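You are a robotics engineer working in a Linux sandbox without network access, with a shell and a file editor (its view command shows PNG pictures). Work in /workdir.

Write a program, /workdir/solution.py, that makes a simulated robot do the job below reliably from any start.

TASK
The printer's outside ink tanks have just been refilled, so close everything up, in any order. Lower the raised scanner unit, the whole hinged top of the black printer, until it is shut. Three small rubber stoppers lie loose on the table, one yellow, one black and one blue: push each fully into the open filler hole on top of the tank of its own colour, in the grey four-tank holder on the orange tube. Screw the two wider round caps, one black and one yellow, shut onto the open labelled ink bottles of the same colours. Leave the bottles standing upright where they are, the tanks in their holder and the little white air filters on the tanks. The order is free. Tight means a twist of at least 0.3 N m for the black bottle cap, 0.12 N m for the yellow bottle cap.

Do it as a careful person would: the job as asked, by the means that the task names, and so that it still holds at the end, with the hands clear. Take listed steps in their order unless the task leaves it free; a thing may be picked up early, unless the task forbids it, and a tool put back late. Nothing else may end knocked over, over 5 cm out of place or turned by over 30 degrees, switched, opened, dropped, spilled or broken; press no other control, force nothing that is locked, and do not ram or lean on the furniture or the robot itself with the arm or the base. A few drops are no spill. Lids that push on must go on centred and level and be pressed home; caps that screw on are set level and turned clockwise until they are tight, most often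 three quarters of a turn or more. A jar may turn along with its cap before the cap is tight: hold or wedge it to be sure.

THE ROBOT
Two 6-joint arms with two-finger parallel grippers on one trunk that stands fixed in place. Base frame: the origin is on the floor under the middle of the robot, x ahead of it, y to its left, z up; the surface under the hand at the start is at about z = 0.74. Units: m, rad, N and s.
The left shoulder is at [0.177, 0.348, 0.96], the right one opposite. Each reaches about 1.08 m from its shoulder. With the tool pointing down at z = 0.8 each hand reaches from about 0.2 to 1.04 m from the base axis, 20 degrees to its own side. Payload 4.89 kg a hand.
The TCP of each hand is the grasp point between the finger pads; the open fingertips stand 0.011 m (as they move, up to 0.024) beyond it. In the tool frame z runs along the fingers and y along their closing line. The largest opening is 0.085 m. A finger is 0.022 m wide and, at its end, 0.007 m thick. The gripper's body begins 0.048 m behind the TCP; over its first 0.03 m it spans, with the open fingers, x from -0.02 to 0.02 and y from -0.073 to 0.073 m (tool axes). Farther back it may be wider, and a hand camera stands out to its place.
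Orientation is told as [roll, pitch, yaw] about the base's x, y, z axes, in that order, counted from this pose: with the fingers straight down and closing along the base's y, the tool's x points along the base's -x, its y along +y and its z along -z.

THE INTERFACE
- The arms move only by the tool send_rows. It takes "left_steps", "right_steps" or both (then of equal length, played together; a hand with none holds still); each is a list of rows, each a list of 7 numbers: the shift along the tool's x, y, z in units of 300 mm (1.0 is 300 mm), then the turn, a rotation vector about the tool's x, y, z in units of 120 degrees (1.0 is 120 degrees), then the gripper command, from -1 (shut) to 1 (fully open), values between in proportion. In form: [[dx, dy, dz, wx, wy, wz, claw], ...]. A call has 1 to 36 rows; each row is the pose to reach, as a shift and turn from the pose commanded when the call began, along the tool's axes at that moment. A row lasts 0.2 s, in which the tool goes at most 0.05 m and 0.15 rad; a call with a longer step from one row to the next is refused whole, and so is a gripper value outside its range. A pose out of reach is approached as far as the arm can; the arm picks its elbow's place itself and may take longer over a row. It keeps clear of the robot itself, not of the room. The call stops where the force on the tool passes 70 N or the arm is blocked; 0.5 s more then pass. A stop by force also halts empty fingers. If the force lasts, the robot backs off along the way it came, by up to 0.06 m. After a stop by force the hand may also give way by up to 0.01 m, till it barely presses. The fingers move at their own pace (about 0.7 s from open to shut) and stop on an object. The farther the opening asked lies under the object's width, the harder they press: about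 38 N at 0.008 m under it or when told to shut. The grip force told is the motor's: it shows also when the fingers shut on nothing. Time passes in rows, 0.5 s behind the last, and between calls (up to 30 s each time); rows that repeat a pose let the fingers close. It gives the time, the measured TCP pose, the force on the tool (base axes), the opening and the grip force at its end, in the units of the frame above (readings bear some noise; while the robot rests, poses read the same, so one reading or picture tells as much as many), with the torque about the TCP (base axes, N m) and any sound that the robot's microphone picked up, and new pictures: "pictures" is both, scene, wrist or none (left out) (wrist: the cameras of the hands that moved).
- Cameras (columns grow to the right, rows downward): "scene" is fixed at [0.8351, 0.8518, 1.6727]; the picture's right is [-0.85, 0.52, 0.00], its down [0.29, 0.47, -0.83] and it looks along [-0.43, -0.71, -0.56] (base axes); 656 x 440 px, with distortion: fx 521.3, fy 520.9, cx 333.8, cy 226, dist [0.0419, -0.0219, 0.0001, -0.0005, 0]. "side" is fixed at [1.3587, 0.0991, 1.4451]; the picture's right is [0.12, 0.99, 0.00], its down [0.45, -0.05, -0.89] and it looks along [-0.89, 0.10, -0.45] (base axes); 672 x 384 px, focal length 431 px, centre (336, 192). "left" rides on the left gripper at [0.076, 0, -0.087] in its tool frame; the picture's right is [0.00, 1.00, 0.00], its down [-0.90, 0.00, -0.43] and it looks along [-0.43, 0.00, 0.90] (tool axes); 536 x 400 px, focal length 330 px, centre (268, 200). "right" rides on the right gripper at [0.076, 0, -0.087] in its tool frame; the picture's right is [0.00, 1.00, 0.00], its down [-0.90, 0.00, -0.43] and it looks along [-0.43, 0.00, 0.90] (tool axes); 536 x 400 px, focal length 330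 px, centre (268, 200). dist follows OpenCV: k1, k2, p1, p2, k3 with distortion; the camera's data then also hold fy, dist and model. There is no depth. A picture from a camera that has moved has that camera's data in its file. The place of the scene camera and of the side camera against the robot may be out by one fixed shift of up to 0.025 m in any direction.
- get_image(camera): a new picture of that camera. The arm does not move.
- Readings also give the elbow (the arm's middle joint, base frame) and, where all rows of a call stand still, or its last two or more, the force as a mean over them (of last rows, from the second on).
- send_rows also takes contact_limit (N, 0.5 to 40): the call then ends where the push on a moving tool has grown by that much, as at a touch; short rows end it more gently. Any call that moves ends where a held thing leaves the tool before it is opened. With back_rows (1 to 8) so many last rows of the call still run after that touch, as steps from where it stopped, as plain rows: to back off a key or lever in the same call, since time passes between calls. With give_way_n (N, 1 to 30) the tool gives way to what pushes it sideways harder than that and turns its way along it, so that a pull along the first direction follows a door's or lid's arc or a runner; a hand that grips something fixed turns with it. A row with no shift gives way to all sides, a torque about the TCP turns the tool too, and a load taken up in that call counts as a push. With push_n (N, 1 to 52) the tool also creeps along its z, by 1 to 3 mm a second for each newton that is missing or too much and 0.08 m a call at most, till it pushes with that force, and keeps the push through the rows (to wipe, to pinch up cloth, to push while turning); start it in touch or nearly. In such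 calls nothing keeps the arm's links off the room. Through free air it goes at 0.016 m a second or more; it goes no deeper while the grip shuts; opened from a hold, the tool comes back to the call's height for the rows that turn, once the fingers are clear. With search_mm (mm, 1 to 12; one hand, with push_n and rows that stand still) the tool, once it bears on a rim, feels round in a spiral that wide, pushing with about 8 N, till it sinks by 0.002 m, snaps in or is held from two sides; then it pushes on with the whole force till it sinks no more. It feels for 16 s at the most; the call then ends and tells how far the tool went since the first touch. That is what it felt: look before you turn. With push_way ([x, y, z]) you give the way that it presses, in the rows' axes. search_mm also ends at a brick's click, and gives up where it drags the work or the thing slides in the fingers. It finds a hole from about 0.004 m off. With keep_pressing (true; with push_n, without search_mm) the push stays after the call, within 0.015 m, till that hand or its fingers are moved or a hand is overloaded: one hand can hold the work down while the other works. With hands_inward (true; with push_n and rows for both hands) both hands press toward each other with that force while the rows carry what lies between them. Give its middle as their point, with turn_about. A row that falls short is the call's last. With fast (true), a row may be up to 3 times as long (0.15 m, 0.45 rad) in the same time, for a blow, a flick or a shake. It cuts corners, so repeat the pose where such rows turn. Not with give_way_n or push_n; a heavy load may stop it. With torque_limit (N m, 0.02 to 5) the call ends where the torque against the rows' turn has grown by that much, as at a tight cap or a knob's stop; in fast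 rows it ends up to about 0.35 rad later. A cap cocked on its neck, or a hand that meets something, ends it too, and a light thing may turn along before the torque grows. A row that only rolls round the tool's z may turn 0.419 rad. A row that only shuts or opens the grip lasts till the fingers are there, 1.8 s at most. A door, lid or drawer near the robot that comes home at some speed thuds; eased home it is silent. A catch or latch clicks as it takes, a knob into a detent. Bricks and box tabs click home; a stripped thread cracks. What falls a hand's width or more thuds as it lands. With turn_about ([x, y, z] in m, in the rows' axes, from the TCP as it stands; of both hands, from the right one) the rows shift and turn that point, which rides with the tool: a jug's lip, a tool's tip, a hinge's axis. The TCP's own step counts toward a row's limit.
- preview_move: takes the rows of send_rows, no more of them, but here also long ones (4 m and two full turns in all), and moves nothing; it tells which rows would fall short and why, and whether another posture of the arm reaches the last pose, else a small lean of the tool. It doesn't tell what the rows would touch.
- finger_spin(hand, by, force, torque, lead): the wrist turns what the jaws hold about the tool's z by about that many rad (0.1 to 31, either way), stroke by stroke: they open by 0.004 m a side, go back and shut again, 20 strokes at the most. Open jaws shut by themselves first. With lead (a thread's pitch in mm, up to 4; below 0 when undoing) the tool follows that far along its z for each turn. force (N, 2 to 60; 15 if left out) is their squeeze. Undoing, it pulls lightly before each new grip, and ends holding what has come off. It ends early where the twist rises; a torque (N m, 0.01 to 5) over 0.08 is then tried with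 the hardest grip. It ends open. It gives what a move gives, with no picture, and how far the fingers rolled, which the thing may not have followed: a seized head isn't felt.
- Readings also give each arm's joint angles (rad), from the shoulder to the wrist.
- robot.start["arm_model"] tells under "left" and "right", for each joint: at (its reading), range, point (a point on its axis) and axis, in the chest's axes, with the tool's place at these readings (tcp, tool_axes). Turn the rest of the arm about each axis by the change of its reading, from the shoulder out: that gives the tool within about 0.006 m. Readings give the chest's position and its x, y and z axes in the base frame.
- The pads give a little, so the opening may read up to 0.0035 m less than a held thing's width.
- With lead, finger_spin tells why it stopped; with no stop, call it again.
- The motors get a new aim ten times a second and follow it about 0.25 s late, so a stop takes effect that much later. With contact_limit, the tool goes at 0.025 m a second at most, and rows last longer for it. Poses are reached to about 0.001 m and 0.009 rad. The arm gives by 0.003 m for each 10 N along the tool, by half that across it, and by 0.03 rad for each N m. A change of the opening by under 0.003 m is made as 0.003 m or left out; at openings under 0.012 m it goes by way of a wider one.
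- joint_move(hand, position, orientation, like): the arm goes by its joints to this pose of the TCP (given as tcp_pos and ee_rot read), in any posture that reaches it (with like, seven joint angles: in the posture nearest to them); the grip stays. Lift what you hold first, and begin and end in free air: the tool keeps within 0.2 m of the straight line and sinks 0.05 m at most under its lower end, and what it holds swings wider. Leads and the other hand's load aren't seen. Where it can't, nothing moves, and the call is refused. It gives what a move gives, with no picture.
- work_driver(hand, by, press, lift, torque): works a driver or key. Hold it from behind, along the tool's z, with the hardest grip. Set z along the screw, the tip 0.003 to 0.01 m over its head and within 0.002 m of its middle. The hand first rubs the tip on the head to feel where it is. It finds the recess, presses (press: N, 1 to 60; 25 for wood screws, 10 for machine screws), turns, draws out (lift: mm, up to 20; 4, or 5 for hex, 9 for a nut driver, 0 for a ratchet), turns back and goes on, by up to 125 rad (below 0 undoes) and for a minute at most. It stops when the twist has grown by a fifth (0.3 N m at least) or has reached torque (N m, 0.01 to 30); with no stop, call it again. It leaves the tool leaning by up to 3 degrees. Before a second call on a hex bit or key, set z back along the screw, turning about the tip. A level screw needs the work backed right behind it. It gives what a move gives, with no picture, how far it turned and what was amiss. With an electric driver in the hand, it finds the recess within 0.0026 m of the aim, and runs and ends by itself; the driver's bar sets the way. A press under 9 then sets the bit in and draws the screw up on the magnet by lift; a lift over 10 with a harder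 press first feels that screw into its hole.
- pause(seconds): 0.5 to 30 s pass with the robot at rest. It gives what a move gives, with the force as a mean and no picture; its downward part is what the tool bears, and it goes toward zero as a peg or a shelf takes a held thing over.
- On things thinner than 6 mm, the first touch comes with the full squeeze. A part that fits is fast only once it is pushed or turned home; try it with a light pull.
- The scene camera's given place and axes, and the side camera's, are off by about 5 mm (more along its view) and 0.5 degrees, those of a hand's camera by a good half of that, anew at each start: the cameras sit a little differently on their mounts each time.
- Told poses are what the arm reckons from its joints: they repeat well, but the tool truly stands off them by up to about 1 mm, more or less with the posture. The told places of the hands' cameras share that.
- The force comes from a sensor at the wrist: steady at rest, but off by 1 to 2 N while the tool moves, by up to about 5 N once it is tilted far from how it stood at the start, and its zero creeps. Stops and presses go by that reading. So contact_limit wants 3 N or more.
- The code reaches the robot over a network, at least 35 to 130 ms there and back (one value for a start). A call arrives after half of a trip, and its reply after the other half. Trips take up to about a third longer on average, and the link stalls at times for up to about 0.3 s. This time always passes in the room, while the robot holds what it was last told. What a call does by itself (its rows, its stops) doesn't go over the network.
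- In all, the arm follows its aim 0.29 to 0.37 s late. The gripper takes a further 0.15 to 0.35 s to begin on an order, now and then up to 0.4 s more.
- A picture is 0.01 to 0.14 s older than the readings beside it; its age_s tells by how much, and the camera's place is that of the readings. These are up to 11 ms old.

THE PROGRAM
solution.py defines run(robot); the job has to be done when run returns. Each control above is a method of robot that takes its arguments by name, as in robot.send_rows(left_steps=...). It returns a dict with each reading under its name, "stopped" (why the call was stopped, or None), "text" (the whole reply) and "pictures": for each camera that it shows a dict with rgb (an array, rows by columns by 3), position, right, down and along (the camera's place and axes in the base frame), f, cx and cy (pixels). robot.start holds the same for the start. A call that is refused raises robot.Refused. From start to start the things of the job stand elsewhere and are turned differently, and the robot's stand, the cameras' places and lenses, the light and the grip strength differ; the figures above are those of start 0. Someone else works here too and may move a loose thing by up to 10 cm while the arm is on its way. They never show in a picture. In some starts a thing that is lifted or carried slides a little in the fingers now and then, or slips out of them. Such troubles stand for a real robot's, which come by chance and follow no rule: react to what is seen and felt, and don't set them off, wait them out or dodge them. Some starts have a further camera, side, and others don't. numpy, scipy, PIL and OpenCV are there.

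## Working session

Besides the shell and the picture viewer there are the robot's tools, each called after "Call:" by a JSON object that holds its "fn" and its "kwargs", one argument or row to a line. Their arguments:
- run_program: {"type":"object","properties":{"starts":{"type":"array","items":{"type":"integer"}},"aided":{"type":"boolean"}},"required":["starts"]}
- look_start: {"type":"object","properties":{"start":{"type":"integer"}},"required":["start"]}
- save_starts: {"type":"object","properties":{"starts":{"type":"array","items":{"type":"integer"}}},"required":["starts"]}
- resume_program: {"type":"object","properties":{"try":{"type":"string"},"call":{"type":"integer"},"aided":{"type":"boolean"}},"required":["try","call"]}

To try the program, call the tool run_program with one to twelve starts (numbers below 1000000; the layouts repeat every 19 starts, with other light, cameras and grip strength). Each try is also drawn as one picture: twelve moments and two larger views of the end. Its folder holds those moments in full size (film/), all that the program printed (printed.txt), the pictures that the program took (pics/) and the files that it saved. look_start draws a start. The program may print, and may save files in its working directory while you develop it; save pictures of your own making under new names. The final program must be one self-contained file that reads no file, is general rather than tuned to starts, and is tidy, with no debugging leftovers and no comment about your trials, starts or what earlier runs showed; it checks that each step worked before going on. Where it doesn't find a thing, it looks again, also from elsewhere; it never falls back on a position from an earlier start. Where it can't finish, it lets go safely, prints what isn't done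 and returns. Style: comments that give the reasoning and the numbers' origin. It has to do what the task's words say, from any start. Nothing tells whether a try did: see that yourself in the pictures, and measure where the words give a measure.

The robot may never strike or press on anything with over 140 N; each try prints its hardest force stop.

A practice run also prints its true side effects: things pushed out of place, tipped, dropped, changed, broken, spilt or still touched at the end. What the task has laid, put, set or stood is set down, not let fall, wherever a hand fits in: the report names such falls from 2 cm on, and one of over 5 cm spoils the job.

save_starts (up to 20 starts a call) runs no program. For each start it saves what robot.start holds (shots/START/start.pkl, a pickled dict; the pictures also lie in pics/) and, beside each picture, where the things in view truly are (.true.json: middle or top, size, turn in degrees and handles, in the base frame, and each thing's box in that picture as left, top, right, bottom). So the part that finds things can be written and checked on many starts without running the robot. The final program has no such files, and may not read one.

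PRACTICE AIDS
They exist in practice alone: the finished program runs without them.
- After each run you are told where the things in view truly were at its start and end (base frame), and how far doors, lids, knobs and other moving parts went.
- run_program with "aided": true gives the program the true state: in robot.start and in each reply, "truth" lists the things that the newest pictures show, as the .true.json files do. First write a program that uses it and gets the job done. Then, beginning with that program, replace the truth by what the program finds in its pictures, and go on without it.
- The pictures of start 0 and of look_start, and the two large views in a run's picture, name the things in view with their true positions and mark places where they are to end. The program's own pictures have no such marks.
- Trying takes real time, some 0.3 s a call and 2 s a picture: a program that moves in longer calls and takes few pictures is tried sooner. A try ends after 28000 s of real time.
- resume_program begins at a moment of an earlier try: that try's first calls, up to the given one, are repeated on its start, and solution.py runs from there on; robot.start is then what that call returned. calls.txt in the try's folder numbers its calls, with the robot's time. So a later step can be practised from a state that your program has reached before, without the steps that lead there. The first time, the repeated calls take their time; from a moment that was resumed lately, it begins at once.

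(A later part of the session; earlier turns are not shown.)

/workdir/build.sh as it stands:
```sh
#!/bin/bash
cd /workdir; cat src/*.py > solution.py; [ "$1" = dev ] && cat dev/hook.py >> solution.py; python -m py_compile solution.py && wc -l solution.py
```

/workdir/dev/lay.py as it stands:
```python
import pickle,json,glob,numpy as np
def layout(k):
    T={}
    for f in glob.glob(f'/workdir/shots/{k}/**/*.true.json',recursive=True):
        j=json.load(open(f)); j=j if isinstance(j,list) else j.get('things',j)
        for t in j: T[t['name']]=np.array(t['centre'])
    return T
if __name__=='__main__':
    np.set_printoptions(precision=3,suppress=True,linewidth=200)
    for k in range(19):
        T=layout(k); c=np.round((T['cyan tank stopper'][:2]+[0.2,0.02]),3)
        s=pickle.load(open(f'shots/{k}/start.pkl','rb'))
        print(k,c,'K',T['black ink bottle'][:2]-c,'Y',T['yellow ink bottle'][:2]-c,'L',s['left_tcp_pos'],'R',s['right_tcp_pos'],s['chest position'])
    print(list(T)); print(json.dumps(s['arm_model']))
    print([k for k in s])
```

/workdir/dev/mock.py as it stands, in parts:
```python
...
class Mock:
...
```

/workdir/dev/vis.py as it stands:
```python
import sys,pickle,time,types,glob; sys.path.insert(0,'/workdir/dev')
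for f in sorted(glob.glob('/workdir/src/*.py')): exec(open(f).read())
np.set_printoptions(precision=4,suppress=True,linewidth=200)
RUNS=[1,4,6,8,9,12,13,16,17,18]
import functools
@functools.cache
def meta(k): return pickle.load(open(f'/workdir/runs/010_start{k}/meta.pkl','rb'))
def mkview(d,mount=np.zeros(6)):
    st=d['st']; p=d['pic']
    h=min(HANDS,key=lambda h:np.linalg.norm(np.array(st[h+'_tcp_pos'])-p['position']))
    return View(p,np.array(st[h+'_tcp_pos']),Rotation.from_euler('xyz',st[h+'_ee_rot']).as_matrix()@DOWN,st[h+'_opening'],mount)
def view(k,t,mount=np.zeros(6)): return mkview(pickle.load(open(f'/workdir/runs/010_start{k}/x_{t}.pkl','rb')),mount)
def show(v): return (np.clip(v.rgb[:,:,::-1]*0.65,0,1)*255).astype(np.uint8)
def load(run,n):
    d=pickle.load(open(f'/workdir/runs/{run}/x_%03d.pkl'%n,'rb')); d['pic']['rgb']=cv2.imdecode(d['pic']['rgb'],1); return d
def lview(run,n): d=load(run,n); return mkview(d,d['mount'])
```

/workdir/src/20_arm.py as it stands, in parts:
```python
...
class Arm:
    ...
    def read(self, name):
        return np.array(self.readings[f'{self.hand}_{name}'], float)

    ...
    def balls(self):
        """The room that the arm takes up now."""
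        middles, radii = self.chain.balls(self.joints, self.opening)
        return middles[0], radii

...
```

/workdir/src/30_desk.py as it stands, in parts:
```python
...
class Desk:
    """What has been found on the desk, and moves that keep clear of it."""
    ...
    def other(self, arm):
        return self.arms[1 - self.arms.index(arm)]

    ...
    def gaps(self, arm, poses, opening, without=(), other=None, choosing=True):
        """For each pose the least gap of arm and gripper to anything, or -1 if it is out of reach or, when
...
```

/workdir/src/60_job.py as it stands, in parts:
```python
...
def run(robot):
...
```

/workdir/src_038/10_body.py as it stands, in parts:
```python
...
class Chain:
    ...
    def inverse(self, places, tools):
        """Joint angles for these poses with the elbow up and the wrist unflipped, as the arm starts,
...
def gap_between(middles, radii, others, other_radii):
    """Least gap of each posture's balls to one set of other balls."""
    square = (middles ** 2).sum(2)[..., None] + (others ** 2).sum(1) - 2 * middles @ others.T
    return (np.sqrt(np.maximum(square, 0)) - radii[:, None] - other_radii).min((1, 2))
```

Call:
{"fn": "run_program", "kwargs": {
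  "starts": [49,50,51,52,53,54]
}}

```text
start 49: the program ran to its end; ended at 525 s after 288 calls; force stops 0; side effects: none; picture: runs/041_start49/film.png
truly, at the start (base frame, m): scanner unit middle [1.004, 0.24, 0.987], turned to 31.3 degrees (shut 0.0, open 50.0); cyan tank stopper middle [0.38, -0.05, 0.748], turned -90.0 degrees; cyan ink tank middle [0.603, -0.052, 0.782], turned -90.0 degrees; yellow tank stopper middle [0.42, 0.02, 0.748], turned -90.0 degrees; yellow ink tank middle [0.558, -0.008, 0.782], turned -90.0 degrees; black tank stopper middle [0.44, -0.11, 0.748], turned -90.0 degrees; black ink tank middle [0.558, -0.052, 0.782], turned -90.0 degrees; black ink bottle middle [0.479, -0.258, 0.801], turned 37.0 degrees; yellow ink bottle middle [0.429, 0.357, 0.801], turned 8.0 degrees; spray bottle trigger middle [0.605, 0.587, 0.965], turned to -0.0 degrees (shut 0.0, open 20.0)
truly, at the end (base frame, m): scanner unit middle [0.968, 0.24, 0.91], turned to 0.1 degrees (shut 0.0, open 50.0); cyan tank stopper middle [0.604, -0.052, 0.825], turned -95.0 degrees; cyan ink tank middle [0.604, -0.052, 0.782], turned -90.0 degrees; yellow tank stopper middle [0.559, -0.008, 0.825], turned -94.0 degrees; yellow ink tank middle [0.559, -0.008, 0.782], turned -90.0 degrees; black tank stopper middle [0.56, -0.052, 0.825], turned -85.0 degrees; black ink tank middle [0.56, -0.052, 0.782], turned -90.0 degrees; black ink bottle middle [0.479, -0.257, 0.801], turned 38.0 degrees; yellow ink bottle middle [0.429, 0.356, 0.801], turned 9.0 degrees; spray bottle trigger middle [0.605, 0.587, 0.965], turned to -0.0 degrees (shut 0.0, open 20.0)
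truly, parts that move: scanner unit turns from 0 (shut) to 50 (open) degrees: 31.3 at the start, 0.1 to 31.3 on the way, 0.1 at the end; spray bottle trigger turns from 0 (shut) to 20 (open) degrees: -0 at the start, -0 to -0 on the way, -0 at the end; computer power button slides from 0 (shut) to 2 (open) mm: -0 at the start, -0 to -0 on the way, -0 at the end; scan key slides from 0 (shut) to 1 (open) mm: -0 at the start, -0 to -0 on the way, -0 at the end; power key slides from 0 (shut) to 1 (open) mm: -0 at the start, -0 to -0 on the way, -0 at the end; copy key slides from 0 (shut) to 1 (open) mm: -0 at the start, -0 to -0 on the way, -0 at the end; document lid turns from 0 (shut) to 100 (open) degrees: -0 at the start, -0 to -0 on the way, -0 at the end; minus key slides from 0 (shut) to 1 (open) mm: -0 at the start, -0 to -0 on the way, -0 at the end
the black cap: the left hand did not get to [ 0.48  -0.257  0.902]: there is no free way
All done.

start 50: the program ran to its end; ended at 762 s after 415 calls; force stops 0; side effects: none; picture: runs/041_start50/film.png
truly, at the start (base frame, m): scanner unit middle [1.054, 0.19, 0.987], turned to 31.3 degrees (shut 0.0, open 50.0); cyan tank stopper middle [0.43, -0.1, 0.748], turned -90.0 degrees; cyan ink tank middle [0.653, -0.102, 0.782], turned -90.0 degrees; yellow tank stopper middle [0.47, -0.03, 0.748], turned -90.0 degrees; yellow ink tank middle [0.608, -0.058, 0.782], turned -90.0 degrees; black tank stopper middle [0.49, -0.16, 0.748], turned -90.0 degrees; black ink tank middle [0.608, -0.102, 0.782], turned -90.0 degrees; black ink bottle middle [0.399, -0.408, 0.801], turned -47.0 degrees; yellow ink bottle middle [0.556, 0.336, 0.801], turned -4.0 degrees; spray bottle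 trigger middle [0.655, 0.537, 0.965], turned to -0.0 degrees (shut 0.0, open 20.0)
truly, at the end (base frame, m): scanner unit middle [1.018, 0.19, 0.91], turned to 0.1 degrees (shut 0.0, open 50.0); cyan tank stopper middle [0.654, -0.103, 0.825], turned -95.0 degrees; cyan ink tank middle [0.654, -0.103, 0.782], turned -90.0 degrees; yellow tank stopper middle [0.609, -0.059, 0.825], turned -94.0 degrees; yellow ink tank middle [0.609, -0.059, 0.782], turned -90.0 degrees; black tank stopper middle [0.61, -0.103, 0.825], turned -85.0 degrees; black ink tank middle [0.61, -0.103, 0.782], turned -90.0 degrees; black ink bottle middle [0.399, -0.408, 0.801], turned -47.0 degrees; yellow ink bottle middle [0.556, 0.335, 0.801], turned -4.0 degrees; spray bottle trigger middle [0.655, 0.537, 0.965], turned to -0.0 degrees (shut 0.0, open 20.0)
truly, parts that move: scanner unit turns from 0 (shut) to 50 (open) degrees: 31.3 at the start, 0.1 to 31.3 on the way, 0.1 at the end; spray bottle trigger turns from 0 (shut) to 20 (open) degrees: -0 at the start, -0 to -0 on the way, -0 at the end; computer power button slides from 0 (shut) to 2 (open) mm: -0 at the start, -0 to -0 on the way, -0 at the end; control panel turns from 0 (shut) to 72 (open) degrees: 57 at the start, 56.9 to 57 on the way, 56.9 at the end; power key slides from 0 (shut) to 1 (open) mm: -0 at the start, -0 to -0 on the way, -0 at the end; output tray slides from 0 (shut) to 160 (open) mm: 160 at the start, 160 to 160 on the way, 160 at the end; document lid turns from 0 (shut) to 100 (open) degrees: -0 at the start, -0 to -0 on the way, -0 at the end; minus key slides from 0 (shut) to 1 (open) mm: -0 at the start, -0 to -0 on the way, -0 at the end
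the black stopper: the black stopper has slipped
the black stopper: the black stopper is not where it was seen
the black stopper: the left hand did not get to [ 0.605 -0.107  0.895]: stopped in row 5 (left hand): the held thing left the tool; the commanded pose is now the measured one
All done.

start 51: the program ran to its end; ended at 594 s after 326 calls; force stops 0; side effects: none; picture: runs/041_start51/film.png
truly, at the start (base frame, m): scanner unit middle [1.004, 0.189, 0.987], turned to 31.3 degrees (shut 0.0, open 50.0); cyan tank stopper middle [0.38, -0.1, 0.748], turned -90.0 degrees; cyan ink tank middle [0.602, -0.102, 0.782], turned -90.0 degrees; yellow tank stopper middle [0.42, -0.03, 0.748], turned -90.0 degrees; yellow ink tank middle [0.558, -0.058, 0.782], turned -90.0 degrees; black tank stopper middle [0.44, -0.16, 0.748], turned -90.0 degrees; black ink tank middle [0.557, -0.102, 0.782], turned -90.0 degrees; black ink bottle middle [0.464, -0.307, 0.801], turned -77.0 degrees; yellow ink bottle middle [0.478, -0.063, 0.801], turned 169.0 degrees
truly, at the end (base frame, m): scanner unit middle [0.969, 0.189, 0.91], turned to 0.3 degrees (shut 0.0, open 50.0); cyan tank stopper middle [0.603, -0.103, 0.825], turned -95.0 degrees; cyan ink tank middle [0.603, -0.103, 0.782], turned -90.0 degrees; yellow tank stopper middle [0.558, -0.059, 0.825], turned -94.0 degrees; yellow ink tank middle [0.558, -0.059, 0.782], turned -90.0 degrees; black tank stopper middle [0.559, -0.103, 0.825], turned -86.0 degrees; black ink tank middle [0.559, -0.103, 0.782], turned -90.0 degrees; black ink bottle middle [0.463, -0.307, 0.801], turned -76.0 degrees; yellow ink bottle middle [0.477, -0.064, 0.801], turned 168.0 degrees; spray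 bottle trigger middle [0.605, 0.537, 0.965], turned to -0.0 degrees (shut 0.0, open 20.0)
truly, parts that move: scanner unit turns from 0 (shut) to 50 (open) degrees: 31.3 at the start, 0.1 to 31.3 on the way, 0.3 at the end; spray bottle trigger turns from 0 (shut) to 20 (open) degrees: -0 at the start, -0 to -0 on the way, -0 at the end; computer power button slides from 0 (shut) to 2 (open) mm: -0 at the start, -0 to -0 on the way, -0 at the end; document lid turns from 0 (shut) to 100 (open) degrees: -0 at the start, -0 to -0 on the way, -0 at the end; minus key slides from 0 (shut) to 1 (open) mm: -0 at the start, -0 to -0 on the way, -0 at the end; copy key slides from 0 (shut) to 1 (open) mm: -0 at the start, -0 to -0 on the way, -0 at the end; plus key slides from 0 (shut) to 1 (open) mm: -0 at the start, -0 to -0 on the way, -0 at the end; test key slides from 0 (shut) to 1 (open) mm: -0 at the start, -0 to -0 on the way, -0 at the end
All done.

start 52: the program ran to its end; ended at 606 s after 353 calls; force stops 0; side effects: none; picture: runs/041_start52/film.png
truly, at the start (base frame, m): scanner unit middle [1.004, 0.19, 0.987], turned to 31.3 degrees (shut 0.0, open 50.0); cyan tank stopper middle [0.38, -0.1, 0.748], turned -90.0 degrees; cyan ink tank middle [0.603, -0.102, 0.782], turned -90.0 degrees; yellow tank stopper middle [0.42, -0.03, 0.748], turned -90.0 degrees; yellow ink tank middle [0.558, -0.058, 0.782], turned -90.0 degrees; black tank stopper middle [0.44, -0.16, 0.748], turned -90.0 degrees; black ink tank middle [0.558, -0.102, 0.782], turned -90.0 degrees; black ink bottle middle [0.445, -0.504, 0.801], turned -124.0 degrees; yellow ink bottle middle [0.468, 0.193, 0.801], turned -155.0 degrees; spray bottle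 trigger middle [0.605, 0.537, 0.965], turned to -0.0 degrees (shut 0.0, open 20.0)
truly, at the end (base frame, m): scanner unit middle [0.969, 0.19, 0.91], turned to 0.2 degrees (shut 0.0, open 50.0); cyan tank stopper middle [0.604, -0.103, 0.825], turned -95.0 degrees; cyan ink tank middle [0.604, -0.103, 0.782], turned -90.0 degrees; yellow tank stopper middle [0.559, -0.059, 0.825], turned -94.0 degrees; yellow ink tank middle [0.559, -0.059, 0.782], turned -90.0 degrees; black tank stopper middle [0.559, -0.103, 0.825], turned -86.0 degrees; black ink tank middle [0.559, -0.103, 0.782], turned -90.0 degrees; black ink bottle middle [0.444, -0.504, 0.801], turned -125.0 degrees; yellow ink bottle middle [0.467, 0.193, 0.801], turned -156.0 degrees; spray bottle trigger middle [0.605, 0.537, 0.965], turned to -0.0 degrees (shut 0.0, open 20.0)
truly, parts that move: scanner unit turns from 0 (shut) to 50 (open) degrees: 31.3 at the start, 0.1 to 31.3 on the way, 0.2 at the end; spray bottle trigger turns from 0 (shut) to 20 (open) degrees: -0 at the start, -0 to -0 on the way, -0 at the end; computer power button slides from 0 (shut) to 2 (open) mm: -0 at the start, -0 to -0 on the way, -0 at the end; stop key slides from 0 (shut) to 1 (open) mm: -0 at the start, -0 to -0 on the way, -0 at the end; start key slides from 0 (shut) to 1 (open) mm: -0 at the start, -0 to -0 on the way, -0 at the end; control panel turns from 0 (shut) to 72 (open) degrees: 57 at the start, 56.9 to 57 on the way, 56.9 at the end; document lid turns from 0 (shut) to 100 (open) degrees: -0 at the start, -0 to -0 on the way, -0 at the end; minus key slides from 0 (shut) to 1 (open) mm: -0 at the start, -0 to -0 on the way, -0 at the end
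All done.

start 53: the program ran to its end; ended at 496 s after 272 calls; force stops 0; side effects: none; picture: runs/041_start53/film.png
truly, at the start (base frame, m): scanner unit middle [1.004, 0.189, 0.987], turned to 31.3 degrees (shut 0.0, open 50.0); cyan tank stopper middle [0.38, -0.1, 0.748], turned -90.0 degrees; cyan ink tank middle [0.602, -0.102, 0.782], turned -90.0 degrees; yellow tank stopper middle [0.42, -0.03, 0.748], turned -90.0 degrees; yellow ink tank middle [0.557, -0.058, 0.782], turned -90.0 degrees; black tank stopper middle [0.44, -0.16, 0.748], turned -90.0 degrees; black ink tank middle [0.557, -0.102, 0.782], turned -90.0 degrees; black ink bottle middle [0.535, -0.34, 0.801], turned -66.0 degrees; yellow ink bottle middle [0.509, 0.073, 0.801], turned -174.0 degrees; spray bottle trigger middle [0.605, 0.537, 0.965], turned to -0.0 degrees (shut 0.0, open 20.0)
truly, at the end (base frame, m): scanner unit middle [0.969, 0.189, 0.91], turned to 0.2 degrees (shut 0.0, open 50.0); cyan tank stopper middle [0.604, -0.102, 0.825], turned -95.0 degrees; cyan ink tank middle [0.604, -0.102, 0.782], turned -90.0 degrees; yellow tank stopper middle [0.559, -0.059, 0.825], turned -94.0 degrees; yellow ink tank middle [0.559, -0.059, 0.782], turned -90.0 degrees; black tank stopper middle [0.559, -0.103, 0.825], turned -85.0 degrees; black ink tank middle [0.559, -0.103, 0.782], turned -90.0 degrees; black ink bottle middle [0.536, -0.34, 0.801], turned -65.0 degrees; yellow ink bottle middle [0.509, 0.074, 0.801], turned -174.0 degrees; spray bottle trigger middle [0.605, 0.537, 0.965], turned to -0.0 degrees (shut 0.0, open 20.0)
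truly, parts that move: scanner unit turns from 0 (shut) to 50 (open) degrees: 31.3 at the start, 0.1 to 31.3 on the way, 0.2 at the end; spray bottle trigger turns from 0 (shut) to 20 (open) degrees: -0 at the start, -0 to -0 on the way, -0 at the end; computer power button slides from 0 (shut) to 2 (open) mm: -0 at the start, -0 to -0 on the way, -0 at the end; document lid turns from 0 (shut) to 100 (open) degrees: -0 at the start, -0 to -0 on the way, -0 at the end; minus key slides from 0 (shut) to 1 (open) mm: -0 at the start, -0 to -0 on the way, -0 at the end; plus key slides from 0 (shut) to 1 (open) mm: -0 at the start, -0 to -0 on the way, -0 at the end; copy key slides from 0 (shut) to 1 (open) mm: -0 at the start, -0 to -0 on the way, -0 at the end; test key slides from 0 (shut) to 1 (open) mm: -0 at the start, -0 to -0 on the way, -0 at the end
All done.

start 54: the program ran to its end; ended at 545 s after 296 calls; force stops 0; side effects: none; picture: runs/041_start54/film.png
truly, at the start (base frame, m): scanner unit middle [1.054, 0.19, 0.987], turned to 31.3 degrees (shut 0.0, open 50.0); cyan tank stopper middle [0.43, -0.1, 0.748], turned -90.0 degrees; cyan ink tank middle [0.653, -0.102, 0.782], turned -90.0 degrees; yellow tank stopper middle [0.47, -0.03, 0.748], turned -90.0 degrees; yellow ink tank middle [0.608, -0.058, 0.782], turned -90.0 degrees; black tank stopper middle [0.49, -0.16, 0.748], turned -90.0 degrees; black ink tank middle [0.608, -0.102, 0.782], turned -90.0 degrees; black ink bottle middle [0.518, -0.302, 0.801], turned -88.0 degrees; yellow ink bottle middle [0.492, 0.018, 0.801], turned -170.0 degrees; spray bottle trigger middle [0.655, 0.537, 0.965], turned to -0.0 degrees (shut 0.0, open 20.0)
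truly, at the end (base frame, m): scanner unit middle [1.019, 0.19, 0.91], turned to 0.2 degrees (shut 0.0, open 50.0); cyan tank stopper middle [0.654, -0.103, 0.825], turned -95.0 degrees; cyan ink tank middle [0.654, -0.103, 0.782], turned -90.0 degrees; yellow tank stopper middle [0.608, -0.059, 0.825], turned -94.0 degrees; yellow ink tank middle [0.608, -0.059, 0.782], turned -90.0 degrees; black tank stopper middle [0.609, -0.103, 0.825], turned -85.0 degrees; black ink tank middle [0.609, -0.103, 0.782], turned -90.0 degrees; black ink bottle middle [0.518, -0.302, 0.801], turned -88.0 degrees; yellow ink bottle middle [0.492, 0.017, 0.801], turned -170.0 degrees; spray bottle trigger middle [0.655, 0.537, 0.965], turned to -0.0 degrees (shut 0.0, open 20.0)
truly, parts that move: scanner unit turns from 0 (shut) to 50 (open) degrees: 31.3 at the start, 0.1 to 31.3 on the way, 0.2 at the end; spray bottle trigger turns from 0 (shut) to 20 (open) degrees: -0 at the start, -0 to -0 on the way, -0 at the end; computer power button slides from 0 (shut) to 2 (open) mm: -0 at the start, -0 to -0 on the way, -0 at the end; document lid turns from 0 (shut) to 100 (open) degrees: -0 at the start, -0 to -0 on the way, -0 at the end; minus key slides from 0 (shut) to 1 (open) mm: -0 at the start, -0 to -0 on the way, -0 at the end; copy key slides from 0 (shut) to 1 (open) mm: -0 at the start, -0 to -0 on the way, -0 at the end; plus key slides from 0 (shut) to 1 (open) mm: -0 at the start, -0 to -0 on the way, -0 at the end; test key slides from 0 (shut) to 1 (open) mm: -0 at the start, -0 to -0 on the way, -0 at the end
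All done.
```

```bash
cd /workdir && python - <<'E'
import cv2,glob,numpy as np
ims=[]
for d in sorted(glob.glob('runs/04[01]_*')):
    im=cv2.imread(sorted(glob.glob(d+'/film/11_*'))[0])[120:300,110:470]
    im=cv2.resize(im,None,fx=1.3,fy=1.3,interpolation=cv2.INTER_CUBIC); cv2.putText(im,d[-2:],(3,16),0,0.6,(0,0,255),2); ims.append(im)
cv2.imwrite('v/a.png',np.vstack([np.hstack(ims[i:i+3]) for i in range(0,12,3)]))
E
./build.sh dev
```

```text
1533 solution.py
```

View /workdir/v/a.png

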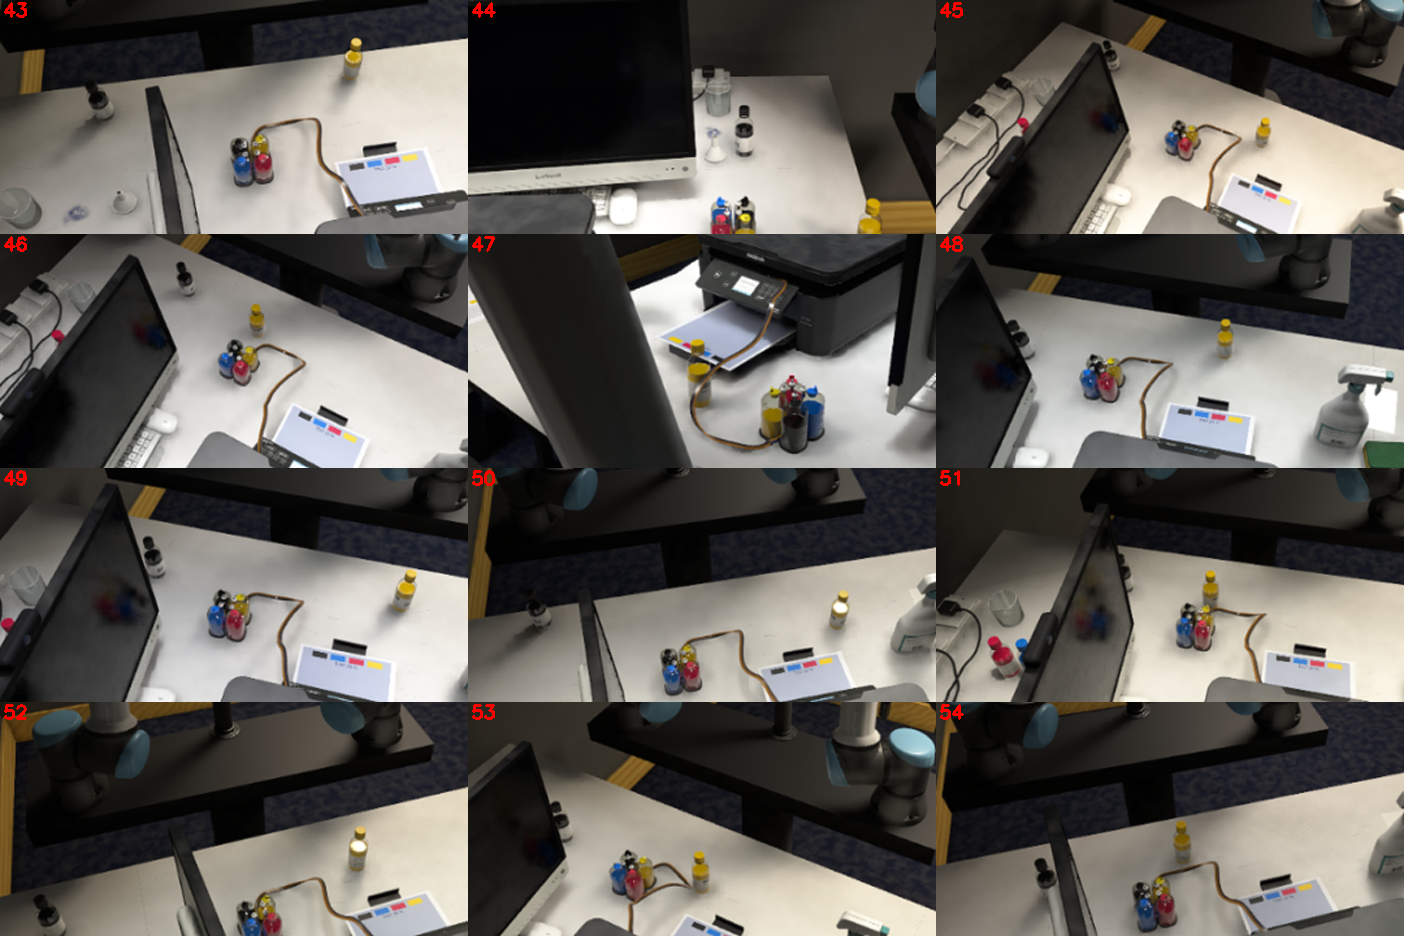

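Call:
{"fn": "run_program", "kwargs": {
  "starts": [49,50,52],
  "aided": true
}}

```text
start 49: the program ran to its end; ended at 528 s after 293 calls; force stops 0; side effects: none; picture: runs/042_start49/film.png
truly, at the start (base frame, m): scanner unit middle [1.004, 0.24, 0.987], turned to 31.3 degrees (shut 0.0, open 50.0); cyan tank stopper middle [0.38, -0.05, 0.748], turned -90.0 degrees; cyan ink tank middle [0.603, -0.052, 0.782], turned -90.0 degrees; yellow tank stopper middle [0.42, 0.02, 0.748], turned -90.0 degrees; yellow ink tank middle [0.558, -0.008, 0.782], turned -90.0 degrees; black tank stopper middle [0.44, -0.11, 0.748], turned -90.0 degrees; black ink tank middle [0.558, -0.052, 0.782], turned -90.0 degrees; black ink bottle middle [0.479, -0.258, 0.801], turned 37.0 degrees; yellow ink bottle middle [0.429, 0.357, 0.801], turned 8.0 degrees; spray bottle trigger middle [0.605, 0.587, 0.965], turned to -0.0 degrees (shut 0.0, open 20.0)
truly, at the end (base frame, m): scanner unit middle [0.968, 0.24, 0.91], turned to 0.1 degrees (shut 0.0, open 50.0); cyan tank stopper middle [0.603, -0.052, 0.825], turned -95.0 degrees; cyan ink tank middle [0.603, -0.052, 0.782], turned -90.0 degrees; yellow tank stopper middle [0.559, -0.009, 0.825], turned -94.0 degrees; yellow ink tank middle [0.559, -0.009, 0.782], turned -90.0 degrees; black tank stopper middle [0.56, -0.053, 0.825], turned -85.0 degrees; black ink tank middle [0.559, -0.053, 0.782], turned -90.0 degrees; black ink bottle middle [0.479, -0.257, 0.801], turned 37.0 degrees; yellow ink bottle middle [0.43, 0.355, 0.801], turned 9.0 degrees; spray bottle trigger middle [0.605, 0.587, 0.965], turned to -0.0 degrees (shut 0.0, open 20.0)
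truly, parts that move: scanner unit turns from 0 (shut) to 50 (open) degrees: 31.3 at the start, 0.1 to 31.3 on the way, 0.1 at the end; spray bottle trigger turns from 0 (shut) to 20 (open) degrees: -0 at the start, -0 to -0 on the way, -0 at the end; computer power button slides from 0 (shut) to 2 (open) mm: -0 at the start, -0 to -0 on the way, -0 at the end; scan key slides from 0 (shut) to 1 (open) mm: -0 at the start, -0 to -0 on the way, -0 at the end; power key slides from 0 (shut) to 1 (open) mm: -0 at the start, -0 to -0 on the way, -0 at the end; document lid turns from 0 (shut) to 100 (open) degrees: -0 at the start, -0 to -0 on the way, -0 at the end; minus key slides from 0 (shut) to 1 (open) mm: -0 at the start, -0 to -0 on the way, -0 at the end; copy key slides from 0 (shut) to 1 (open) mm: -0 at the start, -0 to -0 on the way, -0 at the end
the black cap: the left hand did not get to [ 0.479 -0.257  0.902]: there is no free way
All done.

start 50: the program ran to its end; ended at 492 s after 277 calls; force stops 0; side effects: none; picture: runs/042_start50/film.png
truly, at the start (base frame, m): scanner unit middle [1.054, 0.19, 0.987], turned to 31.3 degrees (shut 0.0, open 50.0); cyan tank stopper middle [0.43, -0.1, 0.748], turned -90.0 degrees; cyan ink tank middle [0.653, -0.102, 0.782], turned -90.0 degrees; yellow tank stopper middle [0.47, -0.03, 0.748], turned -90.0 degrees; yellow ink tank middle [0.608, -0.058, 0.782], turned -90.0 degrees; black tank stopper middle [0.49, -0.16, 0.748], turned -90.0 degrees; black ink tank middle [0.608, -0.102, 0.782], turned -90.0 degrees; black ink bottle middle [0.399, -0.408, 0.801], turned -47.0 degrees; yellow ink bottle middle [0.556, 0.336, 0.801], turned -4.0 degrees; spray bottle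 trigger middle [0.655, 0.537, 0.965], turned to -0.0 degrees (shut 0.0, open 20.0)
truly, at the end (base frame, m): scanner unit middle [1.018, 0.19, 0.91], turned to 0.1 degrees (shut 0.0, open 50.0); cyan tank stopper middle [0.654, -0.103, 0.825], turned -95.0 degrees; cyan ink tank middle [0.654, -0.103, 0.782], turned -90.0 degrees; yellow tank stopper middle [0.609, -0.059, 0.825], turned -94.0 degrees; yellow ink tank middle [0.609, -0.059, 0.782], turned -90.0 degrees; black tank stopper middle [0.61, -0.103, 0.825], turned -84.0 degrees; black ink tank middle [0.61, -0.103, 0.782], turned -90.0 degrees; black ink bottle middle [0.398, -0.409, 0.801], turned -47.0 degrees; yellow ink bottle middle [0.554, 0.336, 0.801], turned -4.0 degrees; spray bottle trigger middle [0.655, 0.537, 0.965], turned to -0.0 degrees (shut 0.0, open 20.0)
truly, parts that move: scanner unit turns from 0 (shut) to 50 (open) degrees: 31.3 at the start, 0.1 to 31.3 on the way, 0.1 at the end; spray bottle trigger turns from 0 (shut) to 20 (open) degrees: -0 at the start, -0 to -0 on the way, -0 at the end; computer power button slides from 0 (shut) to 2 (open) mm: -0 at the start, -0 to -0 on the way, -0 at the end; control panel turns from 0 (shut) to 72 (open) degrees: 57 at the start, 56.9 to 57 on the way, 56.9 at the end; power key slides from 0 (shut) to 1 (open) mm: -0 at the start, -0 to -0 on the way, -0 at the end; output tray slides from 0 (shut) to 160 (open) mm: 160 at the start, 160 to 160 on the way, 160 at the end; document lid turns from 0 (shut) to 100 (open) degrees: -0 at the start, -0 to -0 on the way, -0 at the end; minus key slides from 0 (shut) to 1 (open) mm: -0 at the start, -0 to -0 on the way, -0 at the end
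All done.

start 52: the program ran to its end; ended at 606 s after 334 calls; force stops 0; side effects: none; picture: runs/042_start52/film.png
truly, at the start (base frame, m): scanner unit middle [1.004, 0.19, 0.987], turned to 31.3 degrees (shut 0.0, open 50.0); cyan tank stopper middle [0.38, -0.1, 0.748], turned -90.0 degrees; cyan ink tank middle [0.603, -0.102, 0.782], turned -90.0 degrees; yellow tank stopper middle [0.42, -0.03, 0.748], turned -90.0 degrees; yellow ink tank middle [0.558, -0.058, 0.782], turned -90.0 degrees; black tank stopper middle [0.44, -0.16, 0.748], turned -90.0 degrees; black ink tank middle [0.558, -0.102, 0.782], turned -90.0 degrees; black ink bottle middle [0.445, -0.504, 0.801], turned -124.0 degrees; yellow ink bottle middle [0.468, 0.193, 0.801], turned -155.0 degrees; spray bottle trigger middle [0.605, 0.537, 0.965], turned to -0.0 degrees (shut 0.0, open 20.0)
truly, at the end (base frame, m): scanner unit middle [0.969, 0.19, 0.91], turned to 0.2 degrees (shut 0.0, open 50.0); cyan tank stopper middle [0.603, -0.103, 0.825], turned -95.0 degrees; cyan ink tank middle [0.603, -0.103, 0.782], turned -90.0 degrees; yellow tank stopper middle [0.559, -0.059, 0.825], turned -95.0 degrees; yellow ink tank middle [0.559, -0.059, 0.782], turned -90.0 degrees; black tank stopper middle [0.558, -0.103, 0.825], turned -86.0 degrees; black ink tank middle [0.558, -0.103, 0.782], turned -90.0 degrees; black ink bottle middle [0.444, -0.505, 0.801], turned -125.0 degrees; yellow ink bottle middle [0.466, 0.192, 0.801], turned -156.0 degrees; spray bottle trigger middle [0.605, 0.537, 0.965], turned to -0.0 degrees (shut 0.0, open 20.0)
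truly, parts that move: scanner unit turns from 0 (shut) to 50 (open) degrees: 31.3 at the start, 0.1 to 31.3 on the way, 0.2 at the end; spray bottle trigger turns from 0 (shut) to 20 (open) degrees: -0 at the start, -0 to -0 on the way, -0 at the end; computer power button slides from 0 (shut) to 2 (open) mm: -0 at the start, -0 to -0 on the way, -0 at the end; stop key slides from 0 (shut) to 1 (open) mm: -0 at the start, -0 to -0 on the way, -0 at the end; start key slides from 0 (shut) to 1 (open) mm: -0 at the start, -0 to -0 on the way, -0 at the end; control panel turns from 0 (shut) to 72 (open) degrees: 57 at the start, 56.9 to 57 on the way, 56.9 at the end; document lid turns from 0 (shut) to 100 (open) degrees: -0 at the start, -0 to -0 on the way, -0 at the end; minus key slides from 0 (shut) to 1 (open) mm: -0 at the start, -0 to -0 on the way, -0 at the end
the black stopper: the black stopper has slipped
All done.
```

```bash
cd /workdir && grep -n -B14 -A10 "TROUBLE" runs/042_start49/log.txt | cut -c1-190; echo ======; grep -n -B8 -A32 "TROUBLE" runs/042_start52/log.txt | cut -c1-190; echo =====; grep "in hand" runs/042_start5*/log.txt | cut -c1-150
```

```text
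63- 176.8 #120      l {'contact_limit': 7} [ 0.3805 -0.2291  0.7671] yaw -0.00 F [ 0.5  0.6 -0.1] Tz 0.01 op 0.036 
64- 178.3 #121      grip l 0 -> 0.0236 [ 0.3806 -0.2291  0.767 ] [0.4 0.8 0.1]
65- 182.4 #124    (true) black bottle cap [0.5, -0.236, 0.901] tilt 0 [0.893, 0.909]
66- 182.4 #124    in hand black cap [1.4, -0.9, 18.4] tilt 0
67- 182.4 #124   neck 1 0.76 [-0.1, 1.1]
68- 185.4 #126      l {'push_n': 7} [ 0.4763 -0.2552  0.8895] yaw 0.84 F [ 0.1 -0.1  7.3] Tz 0.01 op 0.0236 
69- 187.3 #127      l {'push_n': 7} [ 0.4761 -0.2555  0.8895] yaw 0.84 F [0.9 0.5 5.8] Tz 0.0 op 0.0236 
70- 191.1 #130      l {'push_n': 7} [ 0.4794 -0.2568  0.8802] yaw 0.84 F [0.7 1.2 6.3] Tz 0.02 op 0.0236 
71- 193.0 #131      l {'push_n': 7} [ 0.4795 -0.2569  0.8801] yaw 0.84 F [-0.4  1.9  9.2] Tz -0.01 op 0.0236 
72- 194.8 #132      grip l 0.036 -> 0.0363 [ 0.4794 -0.2567  0.8802] [0.8 0.6 0.4]
73- 195.7 #133 TIGHTEN  left black
74- 207.0 #136      r {'contact_limit': 8} [ 0.4752 -0.2548  0.8052] yaw -0.53 F [-0.8 -3.2  0.3] Tz 0.48 op 0.0704 
75- 208.3 #137      grip r 0.0495 -> 0.0493 [ 0.4751 -0.2548  0.8052] [-0.7 -3.5  0.5]
76- 210.4 #138      grip r 0 -> 0.0412 [ 0.4751 -0.2547  0.8053] [-0.6 -3.7  0.5]
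77: 210.4 #138 TROUBLE the left hand did not get to [ 0.479 -0.257  0.902]: there is no free way
78- 212.0 #139      grip r 0.07 -> 0.0704 [ 0.4751 -0.2548  0.8053] [-0.5 -4.   0.4]
79- 217.9 #142 RECOVER 
80- 227.8 #149    (true) black bottle cap [0.479, -0.257, 0.861] tilt 0 [0.853, 0.869]
81- 230.2 #151 survey {'cyan tank': [1.3, -4.3], 'yellow bottle': [-1.0, -1.0], 'black bottle': [3.0, -5.0], 'yellow cap': [-0.6, -3.5]} 0.0
82- 230.2 #151 CAP  yellow
83- 243.2 #158   fit 3 cost 1.81 miss 0.26 shift [0.7, 2.2] angle -11
84- 243.2 #158 measured right yellow cap [0.36, 0.1488] err [0.0, -1.2] angle -11 tilt 0 mount [1.1, 1.3, -0.8, -1.3, 1.2, -0.4]
85- 250.3 #164   neck 3 0.76 [0.7, 0.1]
86- 250.3 #164 bottle right yellow bottle [0.4287, 0.3561] err [-0.3, -0.9]
87- 250.3 #164 PICK  right yellow cap
======
21-  82.0 #53   fit 3 cost 2.51 miss 0.24 shift [1.8, 1.5] angle -141
22-  82.0 #53 measured left black stopper [0.4399, -0.1605] err [-0.1, -0.5] angle -141 tilt 0 mount [0.7, -3.0, 0.3, 2.7, 0.9, 3.4]
23-  89.0 #59 tanks [[0.8, -0.7], [-0.4, 0.8], [-0.2, -1.6], [-0.9, 0.6]] turn -0.006 [0.57, 0.58, 0.53, 0.52]
24-  89.0 #59 PICK  left black stopper
25-  94.0 #61   fit 1 cost 0.07 miss 0.09 shift [0.4, 0.2] angle -141
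26-  96.9 #63      l {'contact_limit': 7} [ 0.4364 -0.1635  0.7735] yaw -0.88 F [1.7 0.3 1.5] Tz 0.02 op 0.0155 
27-  98.4 #64      grip l 0 -> 0.0036 [ 0.4364 -0.1634  0.7735] [2.  0.3 0.9]
28-  99.5 #65      l {} [ 0.4366 -0.1636  0.8086] yaw -0.88 F [0.6 0.3 0.3] Tz -0.01 op 0.0 stopped in row 1 (left hand): the held thing left th
29:  99.5 #65 TROUBLE the black stopper has slipped
30-  99.5 #65 RECOVER 
31- 113.5 #75 survey {'cyan tank': [-1.7, -4.3], 'yellow bottle': [-2.0, -3.0], 'black bottle': [-1.0, -6.0], 'yellow cap': [-1.6, -2.8], 'yellow stopper': [-2.3, -3.9], 'black cap': [-1.5, 
32- 113.5 #75 PLUG  yellow
33- 131.6 #83   fit 3 cost 2.20 miss 0.33 shift [2.3, 3.3] angle 131
34- 131.6 #83 measured left yellow stopper [0.42, -0.0305] err [0.0, -0.5] angle 131 tilt 0 mount [0.8, -3.0, 0.2, 2.6, 0.9, 3.8]
35- 138.7 #89 tanks [[0.7, -0.8], [-0.5, 0.9], [-0.1, -1.8], [-1.0, 0.7]] turn -0.006 [0.6, 0.54, 0.52, 0.54]
36- 138.7 #89 PICK  left yellow stopper
37- 146.2 #92   fit 1 cost 0.14 miss 0.10 shift [0.2, 0.5] angle 131
38- 149.2 #94      l {'contact_limit': 7} [ 0.4175 -0.0269  0.7736] yaw 0.70 F [0.8 0.8 0.8] Tz 0.0 op 0.016 
39- 150.8 #95      grip l 0 -> 0.0036 [ 0.4175 -0.027   0.774 ] [1.6 0.4 1.6]
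40- 154.8 #98    (true) yellow tank stopper [0.557, -0.058, 0.869] tilt 1 [0.861, 0.878]
41- 154.8 #98    in hand yellow stopper [1.2, -4.6, 25.9] tilt 1
42- 154.8 #98   hole 0.45 [0.9, -0.3]
43- 157.9 #100      l {'push_n': 15} [ 0.5551 -0.0544  0.8499] yaw 0.78 F [-0.5  1.3 11.6] Tz 0.02 op 0.004  heard: snap
44- 159.4 #101      l {'push_n': 4} [ 0.5547 -0.0542  0.85  ] yaw 0.78 F [1.3 0.6 5.5] Tz 0.02 op 0.004 
45- 161.1 #102      grip l 0.0098 -> 0.0101 [ 0.5549 -0.0543  0.85  ] [0.6 0.9 5.9]
46- 163.4 #104      grip l 0 -> 0.0 [ 0.5546 -0.054   0.8688] [0.9 0.7 0. ]
47- 165.0 #105      l {'contact_limit': 25} [ 0.5554 -0.0541  0.8561] yaw 0.78 F [-1.   2.9 21.3] Tz 0.0 op 0.0 
48- 166.1 #106 survey {'cyan tank': [-0.1, -1.8], 'yellow bottle': [-2.0, -3.0], 'black bottle': [-1.0, -6.0], 'yellow cap': [-1.6, -2.8], 'black cap': [-1.5, -3.6], 'black stopper': [-2.5, 
49- 166.1 #106 CAP  black
50- 175.9 #109    (true) yellow tank stopper [0.559, -0.059, 0.825] tilt 0 [0.816, 0.833]
51- 180.5 #113   fit 3 cost 1.55 miss 0.16 shift [0.7, 4.0] angle 8
52- 180.5 #113 measured right black cap [0.3792, -0.2796] err [-0.8, 0.4] angle 8 tilt 0 mount [-0.4, -0.2, -1.5, 0.0, -0.5, 0.1]
53- 187.9 #119   neck 3 0.63 [-0.0, 6.8]
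54- 187.9 #119 bottle right black bottle [0.444, -0.5032] err [-1.0, 0.8]
55- 187.9 #119 PICK  right black cap
56- 191.8 #121   fit 1 cost 1.11 miss 0.80 shift [0.3, 0.2] angle 8
57- 194.7 #123      r {'contact_limit': 7} [ 0.38   -0.2799  0.7667] yaw 0.01 F [0.2 0.2 0.5] Tz -0.01 op 0.0357 
58- 196.3 #124      grip r 0 -> 0.0235 [ 0.3799 -0.2799  0.7666] [0.3 0.  0.3]
59- 200.6 #127    (true) black bottle cap [0.465, -0.482, 0.901] tilt 0 [0.893, 0.909]
60- 200.6 #127    in hand black cap [-0.2, -0.6, 18.6] tilt 0
61- 200.6 #127   neck 1 0.67 [-0.3, 1.0]
=====
runs/042_start50/log.txt:  58.1 #39    in hand cyan stopper [-1.0, 4.4, 25.9] tilt 1
runs/042_start50/log.txt:  99.3 #67    in hand black stopper [0.4, 4.6, 25.4] tilt 1
runs/042_start50/log.txt: 145.4 #96    in hand yellow stopper [-0.2, -3.9, 25.1] tilt 1
runs/042_start50/log.txt: 189.2 #125    in hand black cap [0.3, -0.3, 18.6] tilt 0
runs/042_start50/log.txt: 356.0 #214    in hand yellow cap [-0.2, -0.0, 18.0] tilt 1
runs/042_start52/log.txt:  60.0 #39    in hand cyan stopper [0.3, 4.1, 25.0] tilt 1
runs/042_start52/log.txt: 154.8 #98    in hand yellow stopper [1.2, -4.6, 25.9] tilt 1
runs/042_start52/log.txt: 200.6 #127    in hand black cap [-0.2, -0.6, 18.6] tilt 0
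runs/042_start52/log.txt: 398.1 #237    in hand yellow cap [-0.8, -0.4, 14.2] tilt 0
runs/042_start52/log.txt: 590.5 #325    in hand black stopper [-0.4, 4.9, 28.5] tilt 0
```

```bash
cd /workdir && awk '{print $1,$2,$4}' runs/041_start52/calls.txt | awk '{printf "%s%s", ($3=="get_image"?"P":"."), (NR%100==0?"\n":"")}'; echo; awk '{print $1,$2,$4}' runs/041_start53/calls.txt | awk '{printf "%s%s", ($3=="get_image"?"P":"."), (NR%100==0?"\n":"")}'; echo;  awk '{print $1,$2,$4}' runs/041_start50/calls.txt | awk '{printf "%s%s", ($3=="get_image"?"P":"."), (NR%100==0?"\n":"")}'; echo; ls runs/041_start50/pics | grep png | tr '\n' ' '
```

```text
..P.P..P.P...P.P.P.P.P.P.P.P.P.P......P.........P.P.P.P.P.P.P.....P.........P.P.P.P.P.P..P.....P....
......P.P.P.P.P.P.P.....P...........................................................................
..............................................................P.P.P.P.P.P..P.....P..................
...........................................P.P.......
..P.P..P.P...P.P.P.P.P.P.P.P.P.P......P.........P.P.P.P.P.P.P.....P.........P.P.P.P.P.P..P.....P....
......P.P.P.P.P.P.P.....P........................................................P.P.P.P.P.P..P.....
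P.............................................................P.P.......
..P.P..P.P...P.P.P.P.P.P.P.P.P.P......P.........P.P.P.P.P.P.P......P.P..P.P...P.P.P.P.P.P..P.....P..
........P.P.P.P.P.P.P.....P.........................................................P.P.P.P.P.P.P...
..P........................................................P.P.......P.P.P.P.P.P..P.........P.P.P.P.
P.P.P.........P.P.P.P.P.P.P.P.P..P.P..P.P...P.P.P.P.P.P.P.P.P.P.......P.P..P.P...P.P.P.P.P.P.P.P.P.P
.....P.........
000_left.png 000_right.png 000_scene.png 000_side.png 004_left.png 006_left.png 010_right.png 012_right.png 018_left.png 020_left.png 022_left.png 025_left.png 027_left.png 030_left.png 032_left.png 035_left.png 037_left.png 039_left.png 048_left.png 060_left.png 063_left.png 065_left.png 068_left.png 070_left.png 072_left.png 075_left.png 083_left.png 086_left.png 089_right.png 092_right.png 097_left.png 099_left.png 102_left.png 104_left.png 106_left.png 109_left.png 113_left.png 120_left.png 133_right.png 135_right.png 137_right.png 139_right.png 141_right.png 144_right.png 146_right.png 153_right.png 219_left.png 221_left.png 223_left.png 225_left.png 227_left.png 229_left.png 232_left.png 238_left.png 300_left.png 303_left.png 312_left.png 314_left.png 316_left.png 318_left.png 320_left.png 322_left.png 326_left.png 336_left.png 338_left.png 340_left.png 342_left.png 345_left.png 347_left.png 349_left.png 360_left.png 362_left.png 364_left.png 366_left.png 368_left.png 370_left.png 372_left.png 375_left.png 377_left.png 380_left.png 382_left.png 385_right.png 387_right.png 391_left.png 393_left.png 396_left.png 398_left.png 400_left.png 402_left.png 404_left.png 406_left.png 408_left.png 411_left.png 419_left.png 421_left.png 424_right.png 426_right.png 430_left.png 432_left.png 434_left.png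 436_left.png 439_left.png 441_left.png 443_left.png 445_left.png 447_left.png 449_left.png 455_left.png 
```

```bash
cd /workdir && cat > dev/why6.py <<'E'
import sys
src=open('/workdir/dev/mock.py').read().split("if __name__")[0]; exec(src)
w0=Desk.way; c0=Desk.choose_hold
def way(d,arm,end,opening,without):
    r=w0(d,arm,end,opening,without)
    if without and 'bottle' in without[0]:
        o,orr=d.other(arm).balls(); q,room=arm.chain.inverse(*end); m,rr=arm.chain.balls(q,opening)
        OUT.append((without[0][:1],'ok' if r else 'NOWAY',round(float(d.gaps(arm,[end],opening,without)[0])*1000),round(float(gap_between(m,rr+0.025*(rr>0.04),o,orr+0.025*(orr>0.04))[0])*1000), round(float(d.gaps(arm,r,opening,without).min())*1000) if r else None, arm.aim_place.round(2).tolist()))
    return r
Desk.way=way
for k in eval(sys.argv[1]):
  for j in range(int(sys.argv[2])):
    M=Mock(k); OUT=[]; g=np.random.default_rng(j)
    for n in M.B: M.B[n]=M.B[n]+g.normal(0,0.001,2)
    _p=print; out=[]; print=lambda *a:out.append(' '.join(map(str,a))); run(M); print=_p
    print(k,OUT,out[:-1],flush=True)
E
export OMP_NUM_THREADS=1; (python dev/why6.py "[11]" 4 > /tmp/a.txt; python dev/why6.py "range(0,8)" 1 >> /tmp/a.txt) & python dev/why6.py "range(8,19)" 1 > /tmp/b.txt; wait; cat /tmp/a.txt /tmp/b.txt
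```

```text
11 [('b', 'ok', 40, 36, 40, [0.42, 0.48, 1.34]), ('y', 'ok', 28, 28, 28, [0.42, -0.48, 1.34])] []
11 [('b', 'NOWAY', -1000, -12, None, [0.42, 0.48, 1.34]), ('y', 'ok', 28, 28, 28, [0.42, -0.48, 1.34]), ('b', 'ok', 28, 28, 28, [0.42, 0.48, 1.34])] ['the black cap: the left hand did not get to [ 0.479 -0.257  0.902]: there is no free way']
11 [('b', 'ok', 40, 36, 40, [0.42, 0.48, 1.34]), ('y', 'ok', 28, 28, 28, [0.42, -0.48, 1.34])] []
11 [('b', 'NOWAY', -1000, -14, None, [0.42, 0.48, 1.34]), ('y', 'ok', 28, 28, 28, [0.42, -0.48, 1.34]), ('b', 'ok', 28, 28, 28, [0.42, 0.48, 1.34])] ['the black cap: the left hand did not get to [ 0.481 -0.261  0.902]: there is no free way']
0 [('b', 'ok', 36, 36, 36, [0.42, 0.48, 1.34]), ('y', 'ok', 26, 14, 26, [0.42, -0.48, 1.34])] []
1 [('b', 'ok', 31, 31, 31, [0.42, -0.48, 1.34]), ('y', 'ok', 31, 21, 31, [0.42, -0.48, 1.34])] []
2 [('b', 'ok', 28, 28, 28, [0.44, -0.45, 1.24]), ('y', 'ok', 23, 23, 23, [0.42, -0.48, 1.34])] []
3 [('b', 'ok', 31, 28, 31, [0.42, 0.48, 1.34]), ('y', 'ok', 40, 40, 40, [0.42, 0.48, 1.34])] []
4 [('b', 'ok', 28, 28, 28, [0.42, -0.48, 1.34]), ('y', 'ok', 26, 26, 26, [0.42, -0.48, 1.34])] []
5 [('b', 'ok', 35, 10, 35, [0.42, 0.48, 1.34]), ('y', 'ok', 31, 30, 31, [0.42, -0.48, 1.34])] []
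6 [('b', 'ok', 28, 28, 28, [0.56, -0.38, 1.24]), ('y', 'ok', 31, 31, 31, [0.42, 0.48, 1.34])] []
7 [('b', 'ok', 44, 27, 44, [0.42, 0.48, 1.34]), ('y', 'ok', 28, 28, 28, [0.42, -0.48, 1.34])] []
8 [('b', 'ok', 23, 23, 23, [0.39, -0.2, 1.24]), ('y', 'ok', 23, 23, 23, [0.42, 0.48, 1.34])] []
9 [('b', 'ok', 28, 28, 28, [0.42, -0.48, 1.34]), ('y', 'ok', 29, 29, 29, [0.42, -0.48, 1.34])] []
10 [('b', 'ok', 31, 34, 31, [0.42, 0.48, 1.34]), ('y', 'ok', 33, 33, 33, [0.42, -0.48, 1.34])] []
11 [('b', 'ok', 40, 36, 40, [0.42, 0.48, 1.34]), ('y', 'ok', 28, 28, 28, [0.42, -0.48, 1.34])] []
12 [('b', 'ok', 28, 28, 28, [0.42, -0.48, 1.34]), ('y', 'ok', 41, 41, 41, [0.42, 0.48, 1.34])] []
13 [('b', 'ok', 40, 26, 40, [0.42, 0.48, 1.34]), ('y', 'ok', 44, 44, 44, [0.42, 0.48, 1.34])] []
14 [('b', 'ok', 28, 28, 28, [0.42, -0.48, 1.34]), ('y', 'ok', 23, 21, 22, [0.42, -0.48, 1.34])] []
15 [('b', 'ok', 28, 28, 28, [0.42, -0.48, 1.34]), ('y', 'ok', 28, 28, 28, [0.42, -0.48, 1.34])] []
16 [('b', 'ok', 44, 44, 44, [0.42, 0.48, 1.34]), ('y', 'ok', 45, 45, 45, [0.42, 0.48, 1.34])] []
17 [('b', 'ok', 36, 17, 36, [0.42, 0.48, 1.34]), ('y', 'ok', 36, 36, 36, [0.42, -0.48, 1.34])] []
18 [('b', 'ok', 36, 16, 36, [0.42, 0.48, 1.34]), ('y', 'ok', 37, 22, 37, [0.42, -0.48, 1.34])] []
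```

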